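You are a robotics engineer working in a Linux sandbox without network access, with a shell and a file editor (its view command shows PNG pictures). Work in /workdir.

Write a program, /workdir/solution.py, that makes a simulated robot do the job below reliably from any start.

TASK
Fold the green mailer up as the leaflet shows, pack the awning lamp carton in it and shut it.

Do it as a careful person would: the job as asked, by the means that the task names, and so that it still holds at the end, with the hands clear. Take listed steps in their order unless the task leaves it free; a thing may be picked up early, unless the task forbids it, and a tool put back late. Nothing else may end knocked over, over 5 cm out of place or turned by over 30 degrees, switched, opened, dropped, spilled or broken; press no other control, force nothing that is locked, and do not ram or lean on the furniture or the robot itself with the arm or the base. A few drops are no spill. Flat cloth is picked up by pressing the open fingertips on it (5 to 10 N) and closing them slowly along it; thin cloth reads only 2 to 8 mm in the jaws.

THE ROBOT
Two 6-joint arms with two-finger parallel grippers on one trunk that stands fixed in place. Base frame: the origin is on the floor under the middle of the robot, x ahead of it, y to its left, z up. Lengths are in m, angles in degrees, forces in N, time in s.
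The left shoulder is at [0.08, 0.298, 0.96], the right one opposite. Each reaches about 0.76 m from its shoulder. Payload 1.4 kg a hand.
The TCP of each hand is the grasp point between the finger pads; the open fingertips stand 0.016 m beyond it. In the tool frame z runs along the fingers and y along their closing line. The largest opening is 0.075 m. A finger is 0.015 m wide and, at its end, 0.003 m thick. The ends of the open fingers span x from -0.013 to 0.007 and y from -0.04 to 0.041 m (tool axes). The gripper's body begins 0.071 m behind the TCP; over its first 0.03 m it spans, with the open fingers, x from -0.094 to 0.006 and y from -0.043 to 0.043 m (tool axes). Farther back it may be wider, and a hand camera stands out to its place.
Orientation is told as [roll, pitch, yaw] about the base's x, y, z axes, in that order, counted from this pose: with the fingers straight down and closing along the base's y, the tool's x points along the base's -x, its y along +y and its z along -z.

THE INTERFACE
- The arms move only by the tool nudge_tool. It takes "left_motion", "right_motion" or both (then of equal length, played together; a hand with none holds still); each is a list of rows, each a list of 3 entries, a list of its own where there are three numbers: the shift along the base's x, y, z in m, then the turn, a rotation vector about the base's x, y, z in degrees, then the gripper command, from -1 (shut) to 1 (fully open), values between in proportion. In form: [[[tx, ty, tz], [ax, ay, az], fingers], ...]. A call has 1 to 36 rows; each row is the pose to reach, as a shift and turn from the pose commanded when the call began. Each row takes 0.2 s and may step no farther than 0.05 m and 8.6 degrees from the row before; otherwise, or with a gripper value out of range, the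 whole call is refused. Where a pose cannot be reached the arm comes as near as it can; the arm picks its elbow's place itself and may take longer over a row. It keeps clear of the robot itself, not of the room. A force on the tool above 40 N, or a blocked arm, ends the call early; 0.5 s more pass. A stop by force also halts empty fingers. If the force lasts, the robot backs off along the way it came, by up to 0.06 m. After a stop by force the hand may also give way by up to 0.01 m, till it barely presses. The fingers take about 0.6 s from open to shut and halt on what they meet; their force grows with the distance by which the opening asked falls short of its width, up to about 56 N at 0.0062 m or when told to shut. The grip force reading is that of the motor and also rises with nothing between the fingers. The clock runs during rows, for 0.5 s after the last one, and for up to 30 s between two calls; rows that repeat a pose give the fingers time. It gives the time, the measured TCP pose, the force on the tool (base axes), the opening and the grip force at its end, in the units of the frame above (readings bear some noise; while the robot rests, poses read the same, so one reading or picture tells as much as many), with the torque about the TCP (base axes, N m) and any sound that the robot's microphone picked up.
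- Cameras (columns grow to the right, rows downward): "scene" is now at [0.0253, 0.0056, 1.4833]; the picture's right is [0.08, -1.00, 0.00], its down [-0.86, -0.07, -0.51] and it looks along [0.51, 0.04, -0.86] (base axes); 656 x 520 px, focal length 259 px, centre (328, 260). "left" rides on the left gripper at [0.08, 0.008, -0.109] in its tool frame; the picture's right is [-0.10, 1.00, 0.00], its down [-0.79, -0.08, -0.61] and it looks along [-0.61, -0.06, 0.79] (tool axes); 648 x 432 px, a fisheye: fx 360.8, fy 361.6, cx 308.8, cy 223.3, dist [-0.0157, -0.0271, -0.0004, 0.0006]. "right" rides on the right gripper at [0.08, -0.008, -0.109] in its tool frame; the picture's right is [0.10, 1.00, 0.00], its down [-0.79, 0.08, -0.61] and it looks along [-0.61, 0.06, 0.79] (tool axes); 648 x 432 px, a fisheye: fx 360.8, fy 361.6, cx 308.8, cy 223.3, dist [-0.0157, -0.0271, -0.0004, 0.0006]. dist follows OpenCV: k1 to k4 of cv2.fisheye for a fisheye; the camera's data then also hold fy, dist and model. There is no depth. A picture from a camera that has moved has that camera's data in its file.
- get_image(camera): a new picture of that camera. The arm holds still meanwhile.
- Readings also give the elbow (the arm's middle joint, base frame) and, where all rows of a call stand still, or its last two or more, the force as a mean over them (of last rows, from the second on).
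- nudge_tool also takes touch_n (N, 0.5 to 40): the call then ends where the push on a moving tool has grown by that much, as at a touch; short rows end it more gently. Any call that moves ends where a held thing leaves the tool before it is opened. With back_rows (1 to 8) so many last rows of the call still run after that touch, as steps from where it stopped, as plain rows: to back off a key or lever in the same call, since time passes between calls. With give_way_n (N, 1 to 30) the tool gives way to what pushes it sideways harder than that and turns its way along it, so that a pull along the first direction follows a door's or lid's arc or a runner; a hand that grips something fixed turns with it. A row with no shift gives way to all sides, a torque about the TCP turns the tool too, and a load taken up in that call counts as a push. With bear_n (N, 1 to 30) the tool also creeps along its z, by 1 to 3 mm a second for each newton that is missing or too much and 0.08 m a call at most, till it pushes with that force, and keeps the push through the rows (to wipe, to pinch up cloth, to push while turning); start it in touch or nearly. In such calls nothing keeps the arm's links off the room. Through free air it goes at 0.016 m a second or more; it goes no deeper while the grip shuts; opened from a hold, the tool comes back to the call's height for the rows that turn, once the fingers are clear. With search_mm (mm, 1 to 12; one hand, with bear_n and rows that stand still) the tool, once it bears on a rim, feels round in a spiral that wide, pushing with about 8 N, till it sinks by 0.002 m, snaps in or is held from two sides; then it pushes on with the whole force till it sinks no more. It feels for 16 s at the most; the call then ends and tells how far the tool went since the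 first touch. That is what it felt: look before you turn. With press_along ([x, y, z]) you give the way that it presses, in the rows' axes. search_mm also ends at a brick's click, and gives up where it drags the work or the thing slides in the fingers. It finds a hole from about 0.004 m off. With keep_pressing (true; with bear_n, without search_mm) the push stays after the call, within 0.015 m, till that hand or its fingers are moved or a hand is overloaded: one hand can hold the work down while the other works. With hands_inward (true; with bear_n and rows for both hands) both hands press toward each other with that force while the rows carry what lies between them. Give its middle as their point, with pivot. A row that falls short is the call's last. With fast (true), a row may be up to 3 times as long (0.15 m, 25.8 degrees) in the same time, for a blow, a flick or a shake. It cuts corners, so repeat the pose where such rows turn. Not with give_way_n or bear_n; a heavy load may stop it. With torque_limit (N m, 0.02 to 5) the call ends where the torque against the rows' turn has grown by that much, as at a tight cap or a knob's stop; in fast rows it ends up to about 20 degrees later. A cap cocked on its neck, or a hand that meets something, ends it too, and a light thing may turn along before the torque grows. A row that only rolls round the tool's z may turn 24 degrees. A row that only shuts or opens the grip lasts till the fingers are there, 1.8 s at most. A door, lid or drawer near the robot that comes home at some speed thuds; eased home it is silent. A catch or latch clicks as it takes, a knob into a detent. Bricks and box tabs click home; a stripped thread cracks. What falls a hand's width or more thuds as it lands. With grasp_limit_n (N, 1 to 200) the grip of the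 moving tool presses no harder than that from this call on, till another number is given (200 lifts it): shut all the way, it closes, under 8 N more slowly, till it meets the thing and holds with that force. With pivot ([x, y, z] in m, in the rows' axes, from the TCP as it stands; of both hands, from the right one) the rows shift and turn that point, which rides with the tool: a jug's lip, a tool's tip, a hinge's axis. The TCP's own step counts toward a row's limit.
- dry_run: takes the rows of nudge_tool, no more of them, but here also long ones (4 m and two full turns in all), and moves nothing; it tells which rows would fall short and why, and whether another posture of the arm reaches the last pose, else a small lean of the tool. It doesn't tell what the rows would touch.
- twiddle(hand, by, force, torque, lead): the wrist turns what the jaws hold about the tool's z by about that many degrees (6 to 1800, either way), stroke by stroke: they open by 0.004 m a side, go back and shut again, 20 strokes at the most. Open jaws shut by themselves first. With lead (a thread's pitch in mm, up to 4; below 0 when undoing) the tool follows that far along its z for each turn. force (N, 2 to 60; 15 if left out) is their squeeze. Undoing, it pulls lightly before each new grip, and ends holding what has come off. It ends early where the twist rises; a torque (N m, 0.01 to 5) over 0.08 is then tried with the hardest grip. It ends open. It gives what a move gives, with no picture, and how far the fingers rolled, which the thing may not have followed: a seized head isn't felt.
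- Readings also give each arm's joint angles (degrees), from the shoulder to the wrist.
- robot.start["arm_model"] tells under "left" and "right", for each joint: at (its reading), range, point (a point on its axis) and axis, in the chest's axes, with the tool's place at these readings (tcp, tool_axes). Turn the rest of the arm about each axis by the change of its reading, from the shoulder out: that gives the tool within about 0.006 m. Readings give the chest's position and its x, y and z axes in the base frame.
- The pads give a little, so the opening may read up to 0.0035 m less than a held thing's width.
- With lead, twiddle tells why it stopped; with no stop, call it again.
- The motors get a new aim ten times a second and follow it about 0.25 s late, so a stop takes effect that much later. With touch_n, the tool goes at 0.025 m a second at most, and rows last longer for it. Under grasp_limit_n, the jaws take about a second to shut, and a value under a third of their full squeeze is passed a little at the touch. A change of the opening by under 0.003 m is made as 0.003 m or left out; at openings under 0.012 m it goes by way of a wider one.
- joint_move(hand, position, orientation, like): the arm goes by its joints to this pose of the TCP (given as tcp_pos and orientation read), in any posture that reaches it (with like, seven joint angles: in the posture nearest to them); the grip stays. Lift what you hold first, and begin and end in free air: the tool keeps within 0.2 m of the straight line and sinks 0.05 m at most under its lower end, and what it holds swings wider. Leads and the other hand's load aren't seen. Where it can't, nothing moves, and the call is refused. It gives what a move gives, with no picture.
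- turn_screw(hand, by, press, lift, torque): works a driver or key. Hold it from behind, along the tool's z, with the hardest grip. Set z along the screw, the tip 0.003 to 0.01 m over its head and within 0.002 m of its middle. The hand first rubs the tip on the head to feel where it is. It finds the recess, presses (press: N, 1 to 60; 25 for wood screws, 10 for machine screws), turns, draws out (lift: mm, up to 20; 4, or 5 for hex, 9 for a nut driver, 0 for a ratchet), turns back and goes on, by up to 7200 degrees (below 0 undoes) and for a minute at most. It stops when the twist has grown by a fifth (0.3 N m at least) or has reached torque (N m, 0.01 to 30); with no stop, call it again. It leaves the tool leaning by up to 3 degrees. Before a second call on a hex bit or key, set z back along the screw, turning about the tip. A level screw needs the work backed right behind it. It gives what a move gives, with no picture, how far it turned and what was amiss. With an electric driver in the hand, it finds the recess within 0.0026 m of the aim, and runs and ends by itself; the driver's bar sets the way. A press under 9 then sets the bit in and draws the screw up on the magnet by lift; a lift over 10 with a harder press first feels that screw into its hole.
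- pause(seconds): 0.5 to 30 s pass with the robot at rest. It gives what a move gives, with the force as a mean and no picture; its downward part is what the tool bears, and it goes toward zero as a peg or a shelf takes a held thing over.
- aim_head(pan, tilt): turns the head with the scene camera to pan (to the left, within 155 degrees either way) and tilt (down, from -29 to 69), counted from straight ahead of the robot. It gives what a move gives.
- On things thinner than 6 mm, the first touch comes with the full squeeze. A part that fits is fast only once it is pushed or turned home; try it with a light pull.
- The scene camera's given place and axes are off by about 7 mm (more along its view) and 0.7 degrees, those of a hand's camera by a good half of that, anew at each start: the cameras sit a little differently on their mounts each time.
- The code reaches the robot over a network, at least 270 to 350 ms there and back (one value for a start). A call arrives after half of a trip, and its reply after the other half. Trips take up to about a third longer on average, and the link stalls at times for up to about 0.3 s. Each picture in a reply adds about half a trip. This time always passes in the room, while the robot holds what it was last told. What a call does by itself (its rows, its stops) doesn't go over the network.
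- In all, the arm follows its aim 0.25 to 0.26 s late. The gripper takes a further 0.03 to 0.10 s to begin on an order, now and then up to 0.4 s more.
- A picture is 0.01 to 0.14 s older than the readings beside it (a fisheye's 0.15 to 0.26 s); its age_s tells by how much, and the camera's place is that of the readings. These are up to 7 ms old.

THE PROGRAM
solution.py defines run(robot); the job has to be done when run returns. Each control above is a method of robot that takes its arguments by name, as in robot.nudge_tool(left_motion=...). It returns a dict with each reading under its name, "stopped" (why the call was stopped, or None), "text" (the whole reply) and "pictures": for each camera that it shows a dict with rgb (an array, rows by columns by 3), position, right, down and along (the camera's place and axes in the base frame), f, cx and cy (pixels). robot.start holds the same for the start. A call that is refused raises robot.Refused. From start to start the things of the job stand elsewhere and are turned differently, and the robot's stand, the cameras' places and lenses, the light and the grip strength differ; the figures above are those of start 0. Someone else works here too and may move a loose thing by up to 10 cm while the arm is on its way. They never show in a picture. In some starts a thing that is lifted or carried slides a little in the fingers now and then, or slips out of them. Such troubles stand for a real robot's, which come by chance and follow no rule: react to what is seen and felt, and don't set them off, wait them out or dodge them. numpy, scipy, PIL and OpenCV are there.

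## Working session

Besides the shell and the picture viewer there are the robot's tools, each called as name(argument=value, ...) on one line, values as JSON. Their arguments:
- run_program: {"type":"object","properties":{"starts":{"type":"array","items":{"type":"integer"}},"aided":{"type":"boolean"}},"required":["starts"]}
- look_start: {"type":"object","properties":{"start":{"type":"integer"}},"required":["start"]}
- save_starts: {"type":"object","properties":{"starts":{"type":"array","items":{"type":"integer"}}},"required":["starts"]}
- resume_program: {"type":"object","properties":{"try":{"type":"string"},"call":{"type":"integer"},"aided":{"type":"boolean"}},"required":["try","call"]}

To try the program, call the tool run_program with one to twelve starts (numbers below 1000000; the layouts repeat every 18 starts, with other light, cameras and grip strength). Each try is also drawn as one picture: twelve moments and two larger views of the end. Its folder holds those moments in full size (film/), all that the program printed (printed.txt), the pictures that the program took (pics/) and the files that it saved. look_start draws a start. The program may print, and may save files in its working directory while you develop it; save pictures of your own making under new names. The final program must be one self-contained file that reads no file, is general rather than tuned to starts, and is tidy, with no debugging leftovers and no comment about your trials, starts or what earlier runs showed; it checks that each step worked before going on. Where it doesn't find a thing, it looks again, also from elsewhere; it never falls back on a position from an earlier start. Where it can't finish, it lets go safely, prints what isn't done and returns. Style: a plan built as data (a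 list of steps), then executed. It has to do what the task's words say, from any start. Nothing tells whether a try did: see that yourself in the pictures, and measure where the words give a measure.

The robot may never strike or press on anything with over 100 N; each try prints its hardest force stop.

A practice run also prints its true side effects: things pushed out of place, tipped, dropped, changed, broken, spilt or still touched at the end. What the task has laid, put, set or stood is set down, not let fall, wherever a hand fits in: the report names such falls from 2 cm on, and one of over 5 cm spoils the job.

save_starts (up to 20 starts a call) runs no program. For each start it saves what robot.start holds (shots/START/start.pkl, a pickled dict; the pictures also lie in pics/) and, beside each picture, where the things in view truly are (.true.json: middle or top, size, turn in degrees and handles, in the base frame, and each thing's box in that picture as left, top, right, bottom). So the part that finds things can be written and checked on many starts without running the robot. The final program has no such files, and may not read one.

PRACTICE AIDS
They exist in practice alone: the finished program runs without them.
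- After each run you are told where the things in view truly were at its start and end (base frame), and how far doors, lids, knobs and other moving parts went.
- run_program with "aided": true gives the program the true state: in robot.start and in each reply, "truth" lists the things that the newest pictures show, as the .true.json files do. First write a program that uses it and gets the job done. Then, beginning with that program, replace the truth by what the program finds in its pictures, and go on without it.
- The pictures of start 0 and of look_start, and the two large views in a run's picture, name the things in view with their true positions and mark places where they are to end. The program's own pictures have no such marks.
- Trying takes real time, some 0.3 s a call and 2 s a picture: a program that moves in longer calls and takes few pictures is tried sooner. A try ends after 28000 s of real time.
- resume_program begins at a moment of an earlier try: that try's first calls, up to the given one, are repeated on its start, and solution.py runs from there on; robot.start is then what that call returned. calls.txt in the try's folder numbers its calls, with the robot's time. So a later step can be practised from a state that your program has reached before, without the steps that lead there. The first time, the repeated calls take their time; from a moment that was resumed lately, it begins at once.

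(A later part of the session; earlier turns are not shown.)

```bash
cd /workdir; cat src/model.py src/motion.py exp/job.py; cat exp/m4.py exp/m5.py
```

```text
# The mailer's frame: origin on the table under the middle of its floor, u to the right, v toward the lid, z up.
CARD = 0.003
HALF_U, HALF_V, WALL = 0.1083, 0.0665, 0.063
EAR_U, WING_U, TOP_U, INNER_U, END_U = 0.105, 0.0965, 0.1713, 0.1782, 0.2392
LID_V, FLAP_V, END_V = 0.1294, 0.2591, 0.3153


def both_halves(points):
    return points + [(-u, v) for u, v in points[::-1]]


def make_panels():
    """name: (parent, point on the crease, direction of the crease, outline in the flat blank)"""
    panels = {
        "floor": (None, (0, 0), (1, 0), both_halves([(HALF_U, -HALF_V), (HALF_U, HALF_V)])),
        "front": ("floor", (0, -HALF_V), (-1, 0), both_halves(
            [(0.003, -0.119), (0.008, -0.1225), (0.0108, -LID_V), (EAR_U, -LID_V), (EAR_U, -HALF_V)])),
        "back": ("floor", (0, HALF_V), (1, 0), both_halves([(EAR_U, HALF_V), (EAR_U, LID_V)])),
        "lid": ("back", (0, LID_V), (1, 0), both_halves([(WING_U, LID_V), (WING_U, FLAP_V)])),
        "flap": ("lid", (0, FLAP_V), (1, 0), both_halves(
            [(0.0925, FLAP_V), (0.0918, 0.299), (0.0888, 0.3065), (0.083, 0.3122), (0.075, END_V)])),
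    }
    ear = [(EAR_U, 0.0695), (0.162, 0.0695), (0.1674, 0.0745), (0.1674, 0.1118), (0.145, 0.1243), (EAR_U, 0.1272)]
    wing = [(WING_U, 0.133), (0.106, 0.1343), (0.1175, 0.1408), (0.131, 0.155), (0.141, 0.170), (0.1507, 0.188),
            (0.1507, 0.233), (WING_U, 0.2527)]
    for side, s in MIRROR.items():
        def add(name, parent, crease, outline):
            panels[f"{side} {name}"] = (parent, (s * crease, 0), (0, -s), [(s * u, v) for u, v in outline])
        add("front ear", "front", EAR_U, [(u, -v) for u, v in ear])
        add("back ear", "back", EAR_U, ear)
        add("outer", "floor", HALF_U, [(HALF_U, -HALF_V), (TOP_U, -HALF_V), (TOP_U, HALF_V), (HALF_U, HALF_V)])
        add("top", f"{side} outer", TOP_U, [(TOP_U, -0.0635), (INNER_U, -0.0635), (INNER_U, 0.0635), (TOP_U, 0.0635)])
        add("inner", f"{side} top", INNER_U, [(INNER_U, -0.0632), (END_U, -0.0602), (END_U, 0.0602), (INNER_U, 0.0632)])
        add("wing", "lid", WING_U, wing)
    return panels


PANELS = make_panels()


def fold(angles):
    """Where each panel of the flat blank gets to, for crease angles in degrees."""
    placed = {"floor": np.eye(4)}
    for name, (parent, point, axis, _) in PANELS.items():
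        if parent:
            R, pivot = turn(vec(*axis, 0) * np.radians(angles.get(name, 0.0))), vec(*point, CARD / 2)
            placed[name] = placed[parent] @ pose(R, pivot - R @ pivot)
    return placed


def trace_outline(outline, step=0.005):
    """Points along an outline with the outward direction at each, and the closed outline in short pieces."""
    corners = np.array(outline, float)
    following = np.roll(corners, -1, 0)
    sense = np.sign(np.sum(corners[:, 0] * following[:, 1] - corners[:, 1] * following[:, 0]))
    points, outward, ring = [], [], []
    for a, b in zip(corners, following):
        n, d = max(1, round(np.linalg.norm(b - a) / step)), unit(b - a)
        points += [a + (b - a) * (i + 0.5) / n for i in range(n)]
        outward += [sense * vec(d[1], -d[0])] * n
        ring += [a + (b - a) * i / n for i in range(0, n, 3)]
    return [np.column_stack([x, np.full(len(x), z)]) for x, z in ((points, CARD / 2), (outward, 0), (ring, CARD / 2))]


OUTLINES = {name: trace_outline(panel[3]) for name, panel in PANELS.items()}


UP, RIGHT, AWAY = vec(0, 0, 1), vec(1, 0, 0), vec(0, 1, 0)
OPEN, TIP = 0.075, 0.0155
FAST, STEADY, GENTLE = 0.047, 0.015, 0.004
JOINT_FRICTION = np.radians([0.4, 0.88, 0.95, 1.05, 0.95, 1.0])
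JOINT_STIFFNESS = vec(75, 75, 75, 13, 13, 10)


class Way:
    """A point on a hand's way: the tool's pose, the opening, the force and moment with which the fingertips push,
    and the longest row by which it is approached."""

    def __init__(self, T, opening, push=(0, 0, 0), twist=(0, 0, 0), pace=FAST):
        self.T, self.opening, self.push, self.twist, self.pace = T, opening, vec(*push), vec(*twist), pace

    def carried(self, M):
        return self.but(T=M @ self.T, push=M[:3, :3] @ self.push, twist=M[:3, :3] @ self.twist)

    def but(self, shift=(0, 0, 0), **changes):
        return Way(**{**vars(self), "T": pose(p=shift) @ self.T, **changes})

    def toward(self, other, t):
        return Way(blend(self.T, other.T, t), other.opening if other.opening == 0 else
                   (1 - t) * self.opening + t * other.opening,
                   (1 - t) * self.push + t * other.push, (1 - t) * self.twist + t * other.twist)


def way(tip, R, opening, finger=None, **more):
    """The fingertips' middle at `tip`, or the inner edge of the end of the finger that lies toward `finger`."""
    across = 0 if finger is None else np.sign(R[:, 1] @ finger) * opening / 2
    return Way(pose(R, tip - R @ vec(0, across, TIP)), opening, **more)


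def leaning(toward, degrees, camera):
    """Tool axes with the wrist leaning from the vertical toward a level direction."""
    a = np.radians(degrees)
    return aim(-np.sin(a) * unit(toward) - np.cos(a) * UP, camera)


def about(point, axis, degrees):
    R = turn(unit(axis) * np.radians(degrees))
    return pose(R, point - R @ point)


class Arm:
    """One arm: what it was told, what it reads, and how its true joint angles differ from those."""

    def __init__(self, side, reply):
        self.side, self.out = side, MIRROR[side] * RIGHT
        self.offset = np.zeros(6)
        self.note(reply)
        self.asked = self.opening
        self.restart(reply)

    def note(self, reply):
        self.joints = solve(self.side, read_pose(reply, self.side))[0]
        self.opening, self.squeeze = reply[self.side + "_opening"], reply[self.side + "_gripper_force"]

    def restart(self, reply):
        self.command, self.want, self.aim = read_pose(reply, self.side), self.joints, self.joints
        self.lead, self.push, self.twist = np.zeros(6), np.zeros(3), np.zeros(3)

    def catch_up(self):
        """Infers what the arm is commanded to, after the robot has cut a motion short."""
        self.want, self.push, self.twist = self.joints, np.zeros(3), np.zeros(3)
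        self.aim = self.joints + JOINT_FRICTION * self.lead
        self.command = forward(self.side, self.aim)

    def measured(self):
        return forward(self.side, self.joints + self.offset)

    def wanted(self):
        return Way(forward(self.side, self.want + self.offset), self.asked, self.push, self.twist)

    def command_for(self, goal):
        """The pose to command so that the soft joints, against their friction, bring the tool to the goal."""
        q = np.clip(solve(self.side, goal.T)[0] - self.offset, JOINT_LOW, JOINT_HIGH)
        self.lead = np.clip(self.lead + (q - self.want) / np.radians(0.25), -1, 1)
        self.want, self.asked, self.push, self.twist = q, goal.opening, goal.push, goal.twist
        self.aim = np.clip(q + JOINT_FRICTION * self.lead + self.strain(q, goal), JOINT_LOW, JOINT_HIGH)
        return forward(self.side, self.aim)

    def strain(self, q, goal):
        """How far the joints yield under the push of a way."""
        wrench = np.r_[goal.push, goal.twist + np.cross(TIP * goal.T[:3, 2], goal.push)]
        return jacobian(self.side, q).T @ wrench / JOINT_STIFFNESS if wrench.any() else 0.0


class Rig:
    """The robot's two arms."""

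    def __init__(self, robot):
        self.robot, self.reply = robot, robot.start
        self.arms = {side: Arm(side, robot.start) for side in SIDES}

    def note(self, reply):
        self.reply = reply
        for arm in self.arms.values():
            arm.note(reply)
            if reply["stopped"]:
                arm.restart(reply)

    def other(self, arm):
        return self.arms["left" if arm.side == "right" else "right"]

    def move(self, ways, grip=None):
        """Takes each arm through its list of ways, given in the base frame; tells whether it got through unstopped."""
        count = max(map(len, ways.values()))
        ways = {arm: [arm.wanted()] + path + path[-1:] * (count - len(path)) for arm, path in ways.items()}
        rows = {arm: [] for arm in ways}
        last = {arm: arm.command for arm in ways}

        def parts(pairs, length, angle):
            return max(int(max(d / length, np.degrees(a) / angle)) + 1 for d, a in (gap(A, B) for A, B in pairs))

        for k in range(count):
            n = parts([(path[k].T, path[k + 1].T) for path in ways.values()], min(p[k + 1].pace for p in ways.values()), 8)
            for i in range(n):
                goals = {arm: arm.command_for(path[k].toward(path[k + 1], (i + 1) / n)) for arm, path in ways.items()}
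                m = parts([(last[arm], goals[arm]) for arm in ways], 0.049, 8.4)
                for arm in ways:
                    rows[arm] += [(blend(last[arm], goals[arm], (j + 1) / m), arm.asked) for j in range(m)]
                last = goals
        for k in range(0, max(map(len, rows.values())), 36):
            motions = {"grasp_limit_n": grip} if grip else {}
            for arm in ways:
                C, arm.command = arm.command, rows[arm][k:k + 36][-1][0]
                motions[arm.side + "_motion"] = [
                    [(T[:3, 3] - C[:3, 3]).tolist(), np.degrees(rotvec(T[:3, :3] @ C[:3, :3].T)).tolist(),
                     float(np.clip(2 * opening / OPEN - 1, -1, 1))] for T, opening in rows[arm][k:k + 36]]
            self.note(self.robot.nudge_tool(**motions))
            if self.reply["stopped"]:
                return False
            if "out of reach" in self.reply["text"]:
                for arm in ways:
                    arm.catch_up()
                return False
        return True
import pickle
np.set_printoptions(precision=4, suppress=True, linewidth=170)
_out=open('log.txt','w')
def print(*a): _out.write(' '.join(map(str,a))+'\n'); _out.flush()
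SIM=globals().get('SIM')
GRID=[vec(0,0,0,a,b,c)*np.pi/180 for a in sorted(np.arange(-7.5,7.6,1.5),key=abs) for b in sorted(np.arange(-7.5,7.6,1.5),key=abs) for c in (0,-4,4)]
SHORT={'front wall':'front','back wall':'back','lid':'lid','tuck flap':'flap'}
for _s in SIDES:
    SHORT.update({_s+' front ear':_s+' front ear',_s+' back ear':_s+' back ear',_s+' outer wall':_s+' outer',_s+' wall top':_s+' top',_s+' inner wall':_s+' inner',_s+' lid wing':_s+' wing'})
ABBR={n:''.join(w[0] for w in n.split()).upper() if ' ' in n else n for n in PANELS}
class Failed(Exception): pass
class Job(Rig):
    def __init__(self,robot):
        super().__init__(robot); self.angles={n:0.0 for n in PANELS if n!='floor'}; self.when={}; self.calls=0; self.log=[]; self.states={}; self.seen=set(); self.t0=time.time(); self.memo={}; self.shown={}
        self.truth(robot.start); self.box=self.true_box; self.angle=dict(self.angles)
        if not (SIM and SIM.P.get('blind')) and 'STATE' not in globals():
            for s,a in self.arms.items(): a.mount=fit_mount(View(robot.start['pictures'][s]),s,0.075)[0]
        if 'STATE' in globals():
            st=pickle.loads(STATE)
            for s in SIDES: self.arms[s].__dict__.update(st.pop(s))
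            self.__dict__.update(st)
    def truth(self,r):
        for t in r.get('truth') or []:
            n=t['name'][13:]
            if t['name']=='green mailer': self.true_box=pose(rz(np.radians(t['yaw'])),[t['centre'][0],t['centre'][1],0.74]); self.tilt=(t['tilt'],round(t['centre'][2]*1e3-741.5))
            elif n in SHORT: self.angles[SHORT[n]]=t['now']; self.when[SHORT[n]]=self.calls
            elif 'carton' in t['name']: self.carton=t
    def state(self): return pickle.dumps({**{s:vars(self.arms[s]) for s in SIDES},**{k:getattr(self,k) for k in ('calls','seen','box','angle','angles','true_box','memo')}})
    def note(self,r):
        (super().note(r) if 'left_opening' in r else None); self.truth(r); self.calls+=1; self.states[self.calls]=self.state()
        extra=[l for l in r['text'].split('\n') if l.strip() and not l.startswith(('left_','right_','chest','head','time_s','stops so far','left joints','right joints'))]
        if extra and not r.get('pictures'): print('   TEXT',self.calls,' '.join(extra)[:230])
        self.log.append(dict(call=self.calls,want={s:a.want for s,a in self.arms.items()},offset={s:a.offset for s,a in self.arms.items()},r=r,box=self.true_box,angles=dict(self.angles)))
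    def go(self,arm,*ways,step=FAST,degrees=0,must=True,**kw):
        ways=[w.but(pace=min(w.pace,step)) for w in ways]
        for w in ways:
            q,room=solve(arm.side,self.box@w.T)
            if room<0 and not SIM: print('   NO ROOM',arm.side,np.degrees(q).round()); break
        ok=self.move({arm:[w.carried(self.box) for w in ways]},**kw); self.expect(ok or not must,'stopped'); return ok
    def expect(self,ok,what):
        if not ok: raise Failed(what)
    def now(self,arm): return arm.wanted().carried(inverse(self.box))
    def tips(self,arm):
        T=inverse(self.true_box)@(SIM.body(arm.side+'T') if SIM else arm.measured())
        return apply(T,vec(0,0,TIP))
    def show(self,tag,**kw):
        if not SIM and globals().get('PICS') and tag not in ('tilted','pinched','caught','landed','narrowed','stage'):
            for c in PICS: self.note(self.robot.get_image(camera=c))
        B=self.true_box
        print(f"[{self.calls}] {tag} {self.reply['time_s']:.0f}s @{B[0,3]*1e3:.0f},{B[1,3]*1e3:.0f},{np.degrees(np.arctan2(B[1,0],B[0,0])):.0f}"+(f' tilt{self.tilt}' if self.tilt[0] or abs(self.tilt[1])>1 else ''),
              ' '.join(f"{s[0]}{(self.tips(a)*1e3).round().astype(int).tolist()}w{a.opening*1e3:.0f}".replace(' ','') for s,a in self.arms.items() if self.tips(a)[2]<0.2),
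              ' '.join(f'{ABBR[k]}={v:.0f}' for k,v in self.angles.items() if abs(v-self.shown.get(k,0))>2.5))
        if SIM and SIM.P.get('contacts'): print('      ',' '.join(f'{a}|{b}:{f:.1f}' for (a,b),f in sorted(SIM.contacts().items(),key=lambda x:-x[1])[:12] if f>0.4 and 'carton' not in a).replace('left','L').replace('right','R'))
        self.shown={k:v if abs(v-self.shown.get(k,0))>2.5 else self.shown.get(k,0) for k,v in self.angles.items()}
        if SIM and SIM.P.get('film'): SIM.film.append((tag,SIM.shot(**{**SIM.P.get('view',{}),**kw})))
    def look(self,arm):
        s=arm.side
        if SIM and SIM.P.get('blind'):
            self.note(self.robot.pause(seconds=0.2)); self.box=self.true_box; self.angle=dict(self.angles); e=SIM.P.get('err',0)
            arm.offset=solve(s,pose(p=SIM.rng.normal(0,e,3))@SIM.body(s+'T'))[0]-arm.joints; return
        r=self.robot.get_image(camera=s); self.note(r); V=View(r['pictures'][s]); self.box=self.true_box; self.angle=dict(self.angles)
        first=s not in self.seen; self.seen.add(s); q=arm.joints; M=arm.mount; dq0=arm.offset; C0=inverse(arm.measured()@M)@self.box; x0=np.zeros(6)
        if first:
            k=best_overlap(V,[nudged(x)@C0 for x in GRID],fold(self.angle))
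            F=Fit([(V,lambda x:nudged(x)@C0)],lambda x:self.angle,[0.015]*3+[0.07]*3,GRID[k],reaches=(24,16,10,6))
            x0=solve(s,self.box@inverse(nudged(F.x)@C0)@inverse(M))[0]-q-dq0
        F=Fit([(V,lambda x:inverse(forward(s,q+dq0+x)@M)@self.box)],lambda x:self.angle,np.radians([1,1,1,2,2,2])*(3 if first else 0.6),x0,reaches=(20,12,6,3))
        before=arm.measured()
        if F.count>30: arm.offset=dq0+F.x
        print('   look',s,F.count,round(F.rms,2),np.degrees(arm.offset).round(1),'moved',(self.box[:3,:3].T@(arm.measured()-before)[:3,3]*1000).round(1))
        self.states[self.calls]=self.state()
    def refresh(self): self.box=self.true_box; self.angle=dict(self.angles)
def run(robot):
    job=Job(robot)
    try: main(job)
    except Failed as e: job.show('FAILED '+str(e))
    except Exception:
        import traceback; print(traceback.format_exc())
    if not SIM: pickle.dump(dict(log=job.log,states=job.states),open('log.pkl','wb')); print('real',round(time.time()-job.t0))
    return job
def leave(job,arm): let_go(job,arm); park(job,arm)
def plan(job):
    s=job.memo.setdefault('side','left' if job.box[1,3]>0 else 'right'); L=job.arms[s]; R=job.other(L); o=L.out; m=MIRROR[s]; t=R.side
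    W=(SIM and SIM.P.get('W')) or globals().get('WORK',(0.40,0.17,-91)); W=(W[0],-m*W[1],W[2] if m<0 else -180-W[2])
    x1=job.memo.setdefault('x1',min(W[0],job.box[0,3]))
    across=[(b,l) for l in (25,35,45) for b in (90,70,50,30)]; far=[(b,l) for l in (40,35,46) for b in (90,70,50,30)]
    def flap(a): g=MIRROR[a.side]; return (sweep,a,a.side+' outer',(g*0.158,-0.005),(g*0.238,-0.005),slanted(leaning(a.out,40,-AWAY),range(8,41,4)),92,(a.side+' top',a.side+' inner'))
    def front_ear(a): g=MIRROR[a.side]; return (sweep,a,a.side+' front ear',(g*0.148,-0.1),(g*0.166,-0.1),[leaning(a.out,l,c) for l in (15,25,35,5) for c in (a.out,a.out-0.5*AWAY,a.out-AWAY)],168)
    def back_ear(a): g=MIRROR[a.side]; return (sweep,a,a.side+' back ear',(g*0.147,0.093),(g*0.1665,0.093),slanted(leaning(a.out,40,-AWAY),range(0,41,4)),170)
    def back_ear_up(a): g=MIRROR[a.side]; return (sweep,a,a.side+' back ear',(g*0.147,0.105),(g*0.1665,0.105),[leaning(-AWAY+k*a.out,l,-AWAY+c*a.out) for l in (25,35) for k in (0,0.5) for c in (0,1,5)],168)
    def pry_ear(a): return (pry,L,a.side+' back ear',a.out*EAR_U+0.093*AWAY,a.out,0.0624,-AWAY)
    def pry_flap(a): return (pry,L,a.side+' inner',a.out*INNER_U,a.out,0.061,-AWAY,range(12,41,4))
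    def holder(a): return (hold,a,0.05*a.out-0.015*AWAY,across)
    return [(park,R),pry_ear(L),holder(R),back_ear(L),(let_go,R),(park,R),(drag,L,place_at(x1,*W[1:])),      #0..6
      pry_ear(R),holder(L),back_ear(R),(stand_by,L),                                       #6..10
      holder(R),(raise_back,L,False),(raise_back,L,False,30),(leave,R),                             #11..14
      (slide,L,place_at(*W)),(let_go,L),pry_flap(L),pry_flap(R),                                    #15..18
      (pry,L,'front',0.035*o-HALF_V*AWAY,-AWAY,0.0629,o,(0,10,20,30)),(stand_by,L),                 #19..20
      (hold,R,-0.07*o+0.014*AWAY,far),
      (sweep,L,'front',(-m*0.02,-0.113),(-m*0.02,-0.1285),[leaning(-AWAY,l,o) for l in (35,30,25,20,15,10)],job.memo.setdefault('front',150 if job.box[1,3]>0.19 else 140),(),30,38),
      front_ear(L),(stand_by,R),(hold,L,0.02*o-0.005*AWAY,across),front_ear(R),(let_go,L),          #23..27
      (raise_back,L,True,0,place_at(W[0]+0.01,*W[1:])),flap(R),(roll,R,True),                             #28..29
      (unpinch,L),back_ear_up(L),flap(L),(roll,L,False),(park,L),(unpinch,R),(park,R)]
def main(job):
    P=plan(job); a,b=(SIM and SIM.P.get('range')) or globals().get('RANGE',(0,99))
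    for k,(f,*args) in list(enumerate(P))[a:b]:
        print('==',k,f.__name__,args[0].side,args[1] if len(args)>1 and isinstance(args[1],str) else ''); f(job,*args)
def leave(job,arm): let_go(job,arm); park(job,arm)
def move_on(job,arm,goal):
    shift_to(job,arm,goal); unpinch(job,arm)
def plan(job):
    s=job.memo.setdefault('side','left' if job.box[1,3]>0 else 'right'); L=job.arms[s]; R=job.other(L); o=L.out; m=MIRROR[s]
    if 'variant' not in job.memo: job.memo['variant']=SIM.P.get('variant',0) if SIM else int(job.robot.start['pictures']['scene']['f']*10)%2
    W=(SIM and SIM.P.get('W')) or globals().get('WORK',(0.41,0.17,-90)); W=(W[0],-m*W[1],W[2] if m<0 else -180-W[2]); W1=((SIM and SIM.P.get('x1')) or globals().get('X1',0.295),*W[1:])
    across=[(b,l) for l in (25,35,45) for b in (90,70,50,30)]; far=[(b,l) for l in (40,35,46) for b in (90,70,50,30)]
    def flap(a): g=MIRROR[a.side]; return (sweep,a,a.side+' outer',(g*0.158,-0.005),(g*0.238,-0.005),slanted(leaning(a.out,45,-AWAY),range(8,41,4)),92,(a.side+' top',a.side+' inner'))
    def front_ear(a): g=MIRROR[a.side]; return (sweep,a,a.side+' front ear',(g*0.148,-0.1),(g*0.166,-0.1),[leaning(a.out,l,c) for l in (15,25,35,5) for c in (a.out,a.out-0.5*AWAY,a.out-AWAY)],168)
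    def back_ear(a): g=MIRROR[a.side]; return (sweep,a,a.side+' back ear',(g*0.147,0.1),(g*0.1665,0.1),[leaning(-AWAY+k*a.out,l,-AWAY+c*a.out) for l in (15,25,35) for k in (0.5,1,2,0) for c in (0,1,5)],168)
    def wing(a): g=MIRROR[a.side]; return (sweep,a,a.side+' wing',(g*0.134,0.208),(g*0.150,0.208),slanted(leaning(a.out,40,-AWAY),range(0,41,4)),170)
    def holder(a,u=0.02,v=-0.005,f=14,against=(0,0,0)): return (hold,a,u*a.out+v*AWAY,across,f,against)
    Z=(hold,R,-0.025*o-0.025*AWAY,[(90,30),(70,30),(90,40)],14,AWAY)
    return [(park,R),(pry,L,s+' inner'),(drag,L,s+' inner',place_at(*W1)),(pry,L,s+' wing'),(pry,L,R.side+' wing'),(stand_by,L),   #0..5
      holder(R,0.03,0.19,10),wing(L),(stand_by,R),holder(L,0.02,0.18,10),wing(R),(stand_by,L),                     #6..11
      Z,(raise_back,L),(let_go,R),(move_on,L,place_at(*W)),(park,R),                             #12..16
      (pry,L,R.side+' inner'),(pry,L,'front'),(stand_by,L),                                      #17..19
      (hold,R,-0.05*o+0.014*AWAY,far,14),
      (sweep,L,'front',(-m*0.0,-0.116),(-m*0.0,-0.1285),[leaning(-AWAY,l,o) for l in (35,30,25,20,15,10)],160,(),0,38),
      front_ear(L),back_ear(L),(stand_by,R),(hold,L,0.045*o-0.005*AWAY,far,16),front_ear(R),back_ear(R),                                     #22..27
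      flap(R),(roll,R,False),(stand_by,L),(hold,R,-0.045*o-0.005*AWAY,far,14),flap(L),(roll,L,False),(park,L),(leave,R)]                      #28..35
def main(job):
    P=plan(job); a,b=(SIM and SIM.P.get('range')) or globals().get('RANGE',(0,99))
    if SIM and a>0: park(job,job.arms['left']); park(job,job.arms['right'])
    for k,(f,*args) in list(enumerate(P))[a:b]:
        print('==',k,f.__name__,args[0].side,args[1] if len(args)>1 and isinstance(args[1],str) else ''); f(job,*args)
```

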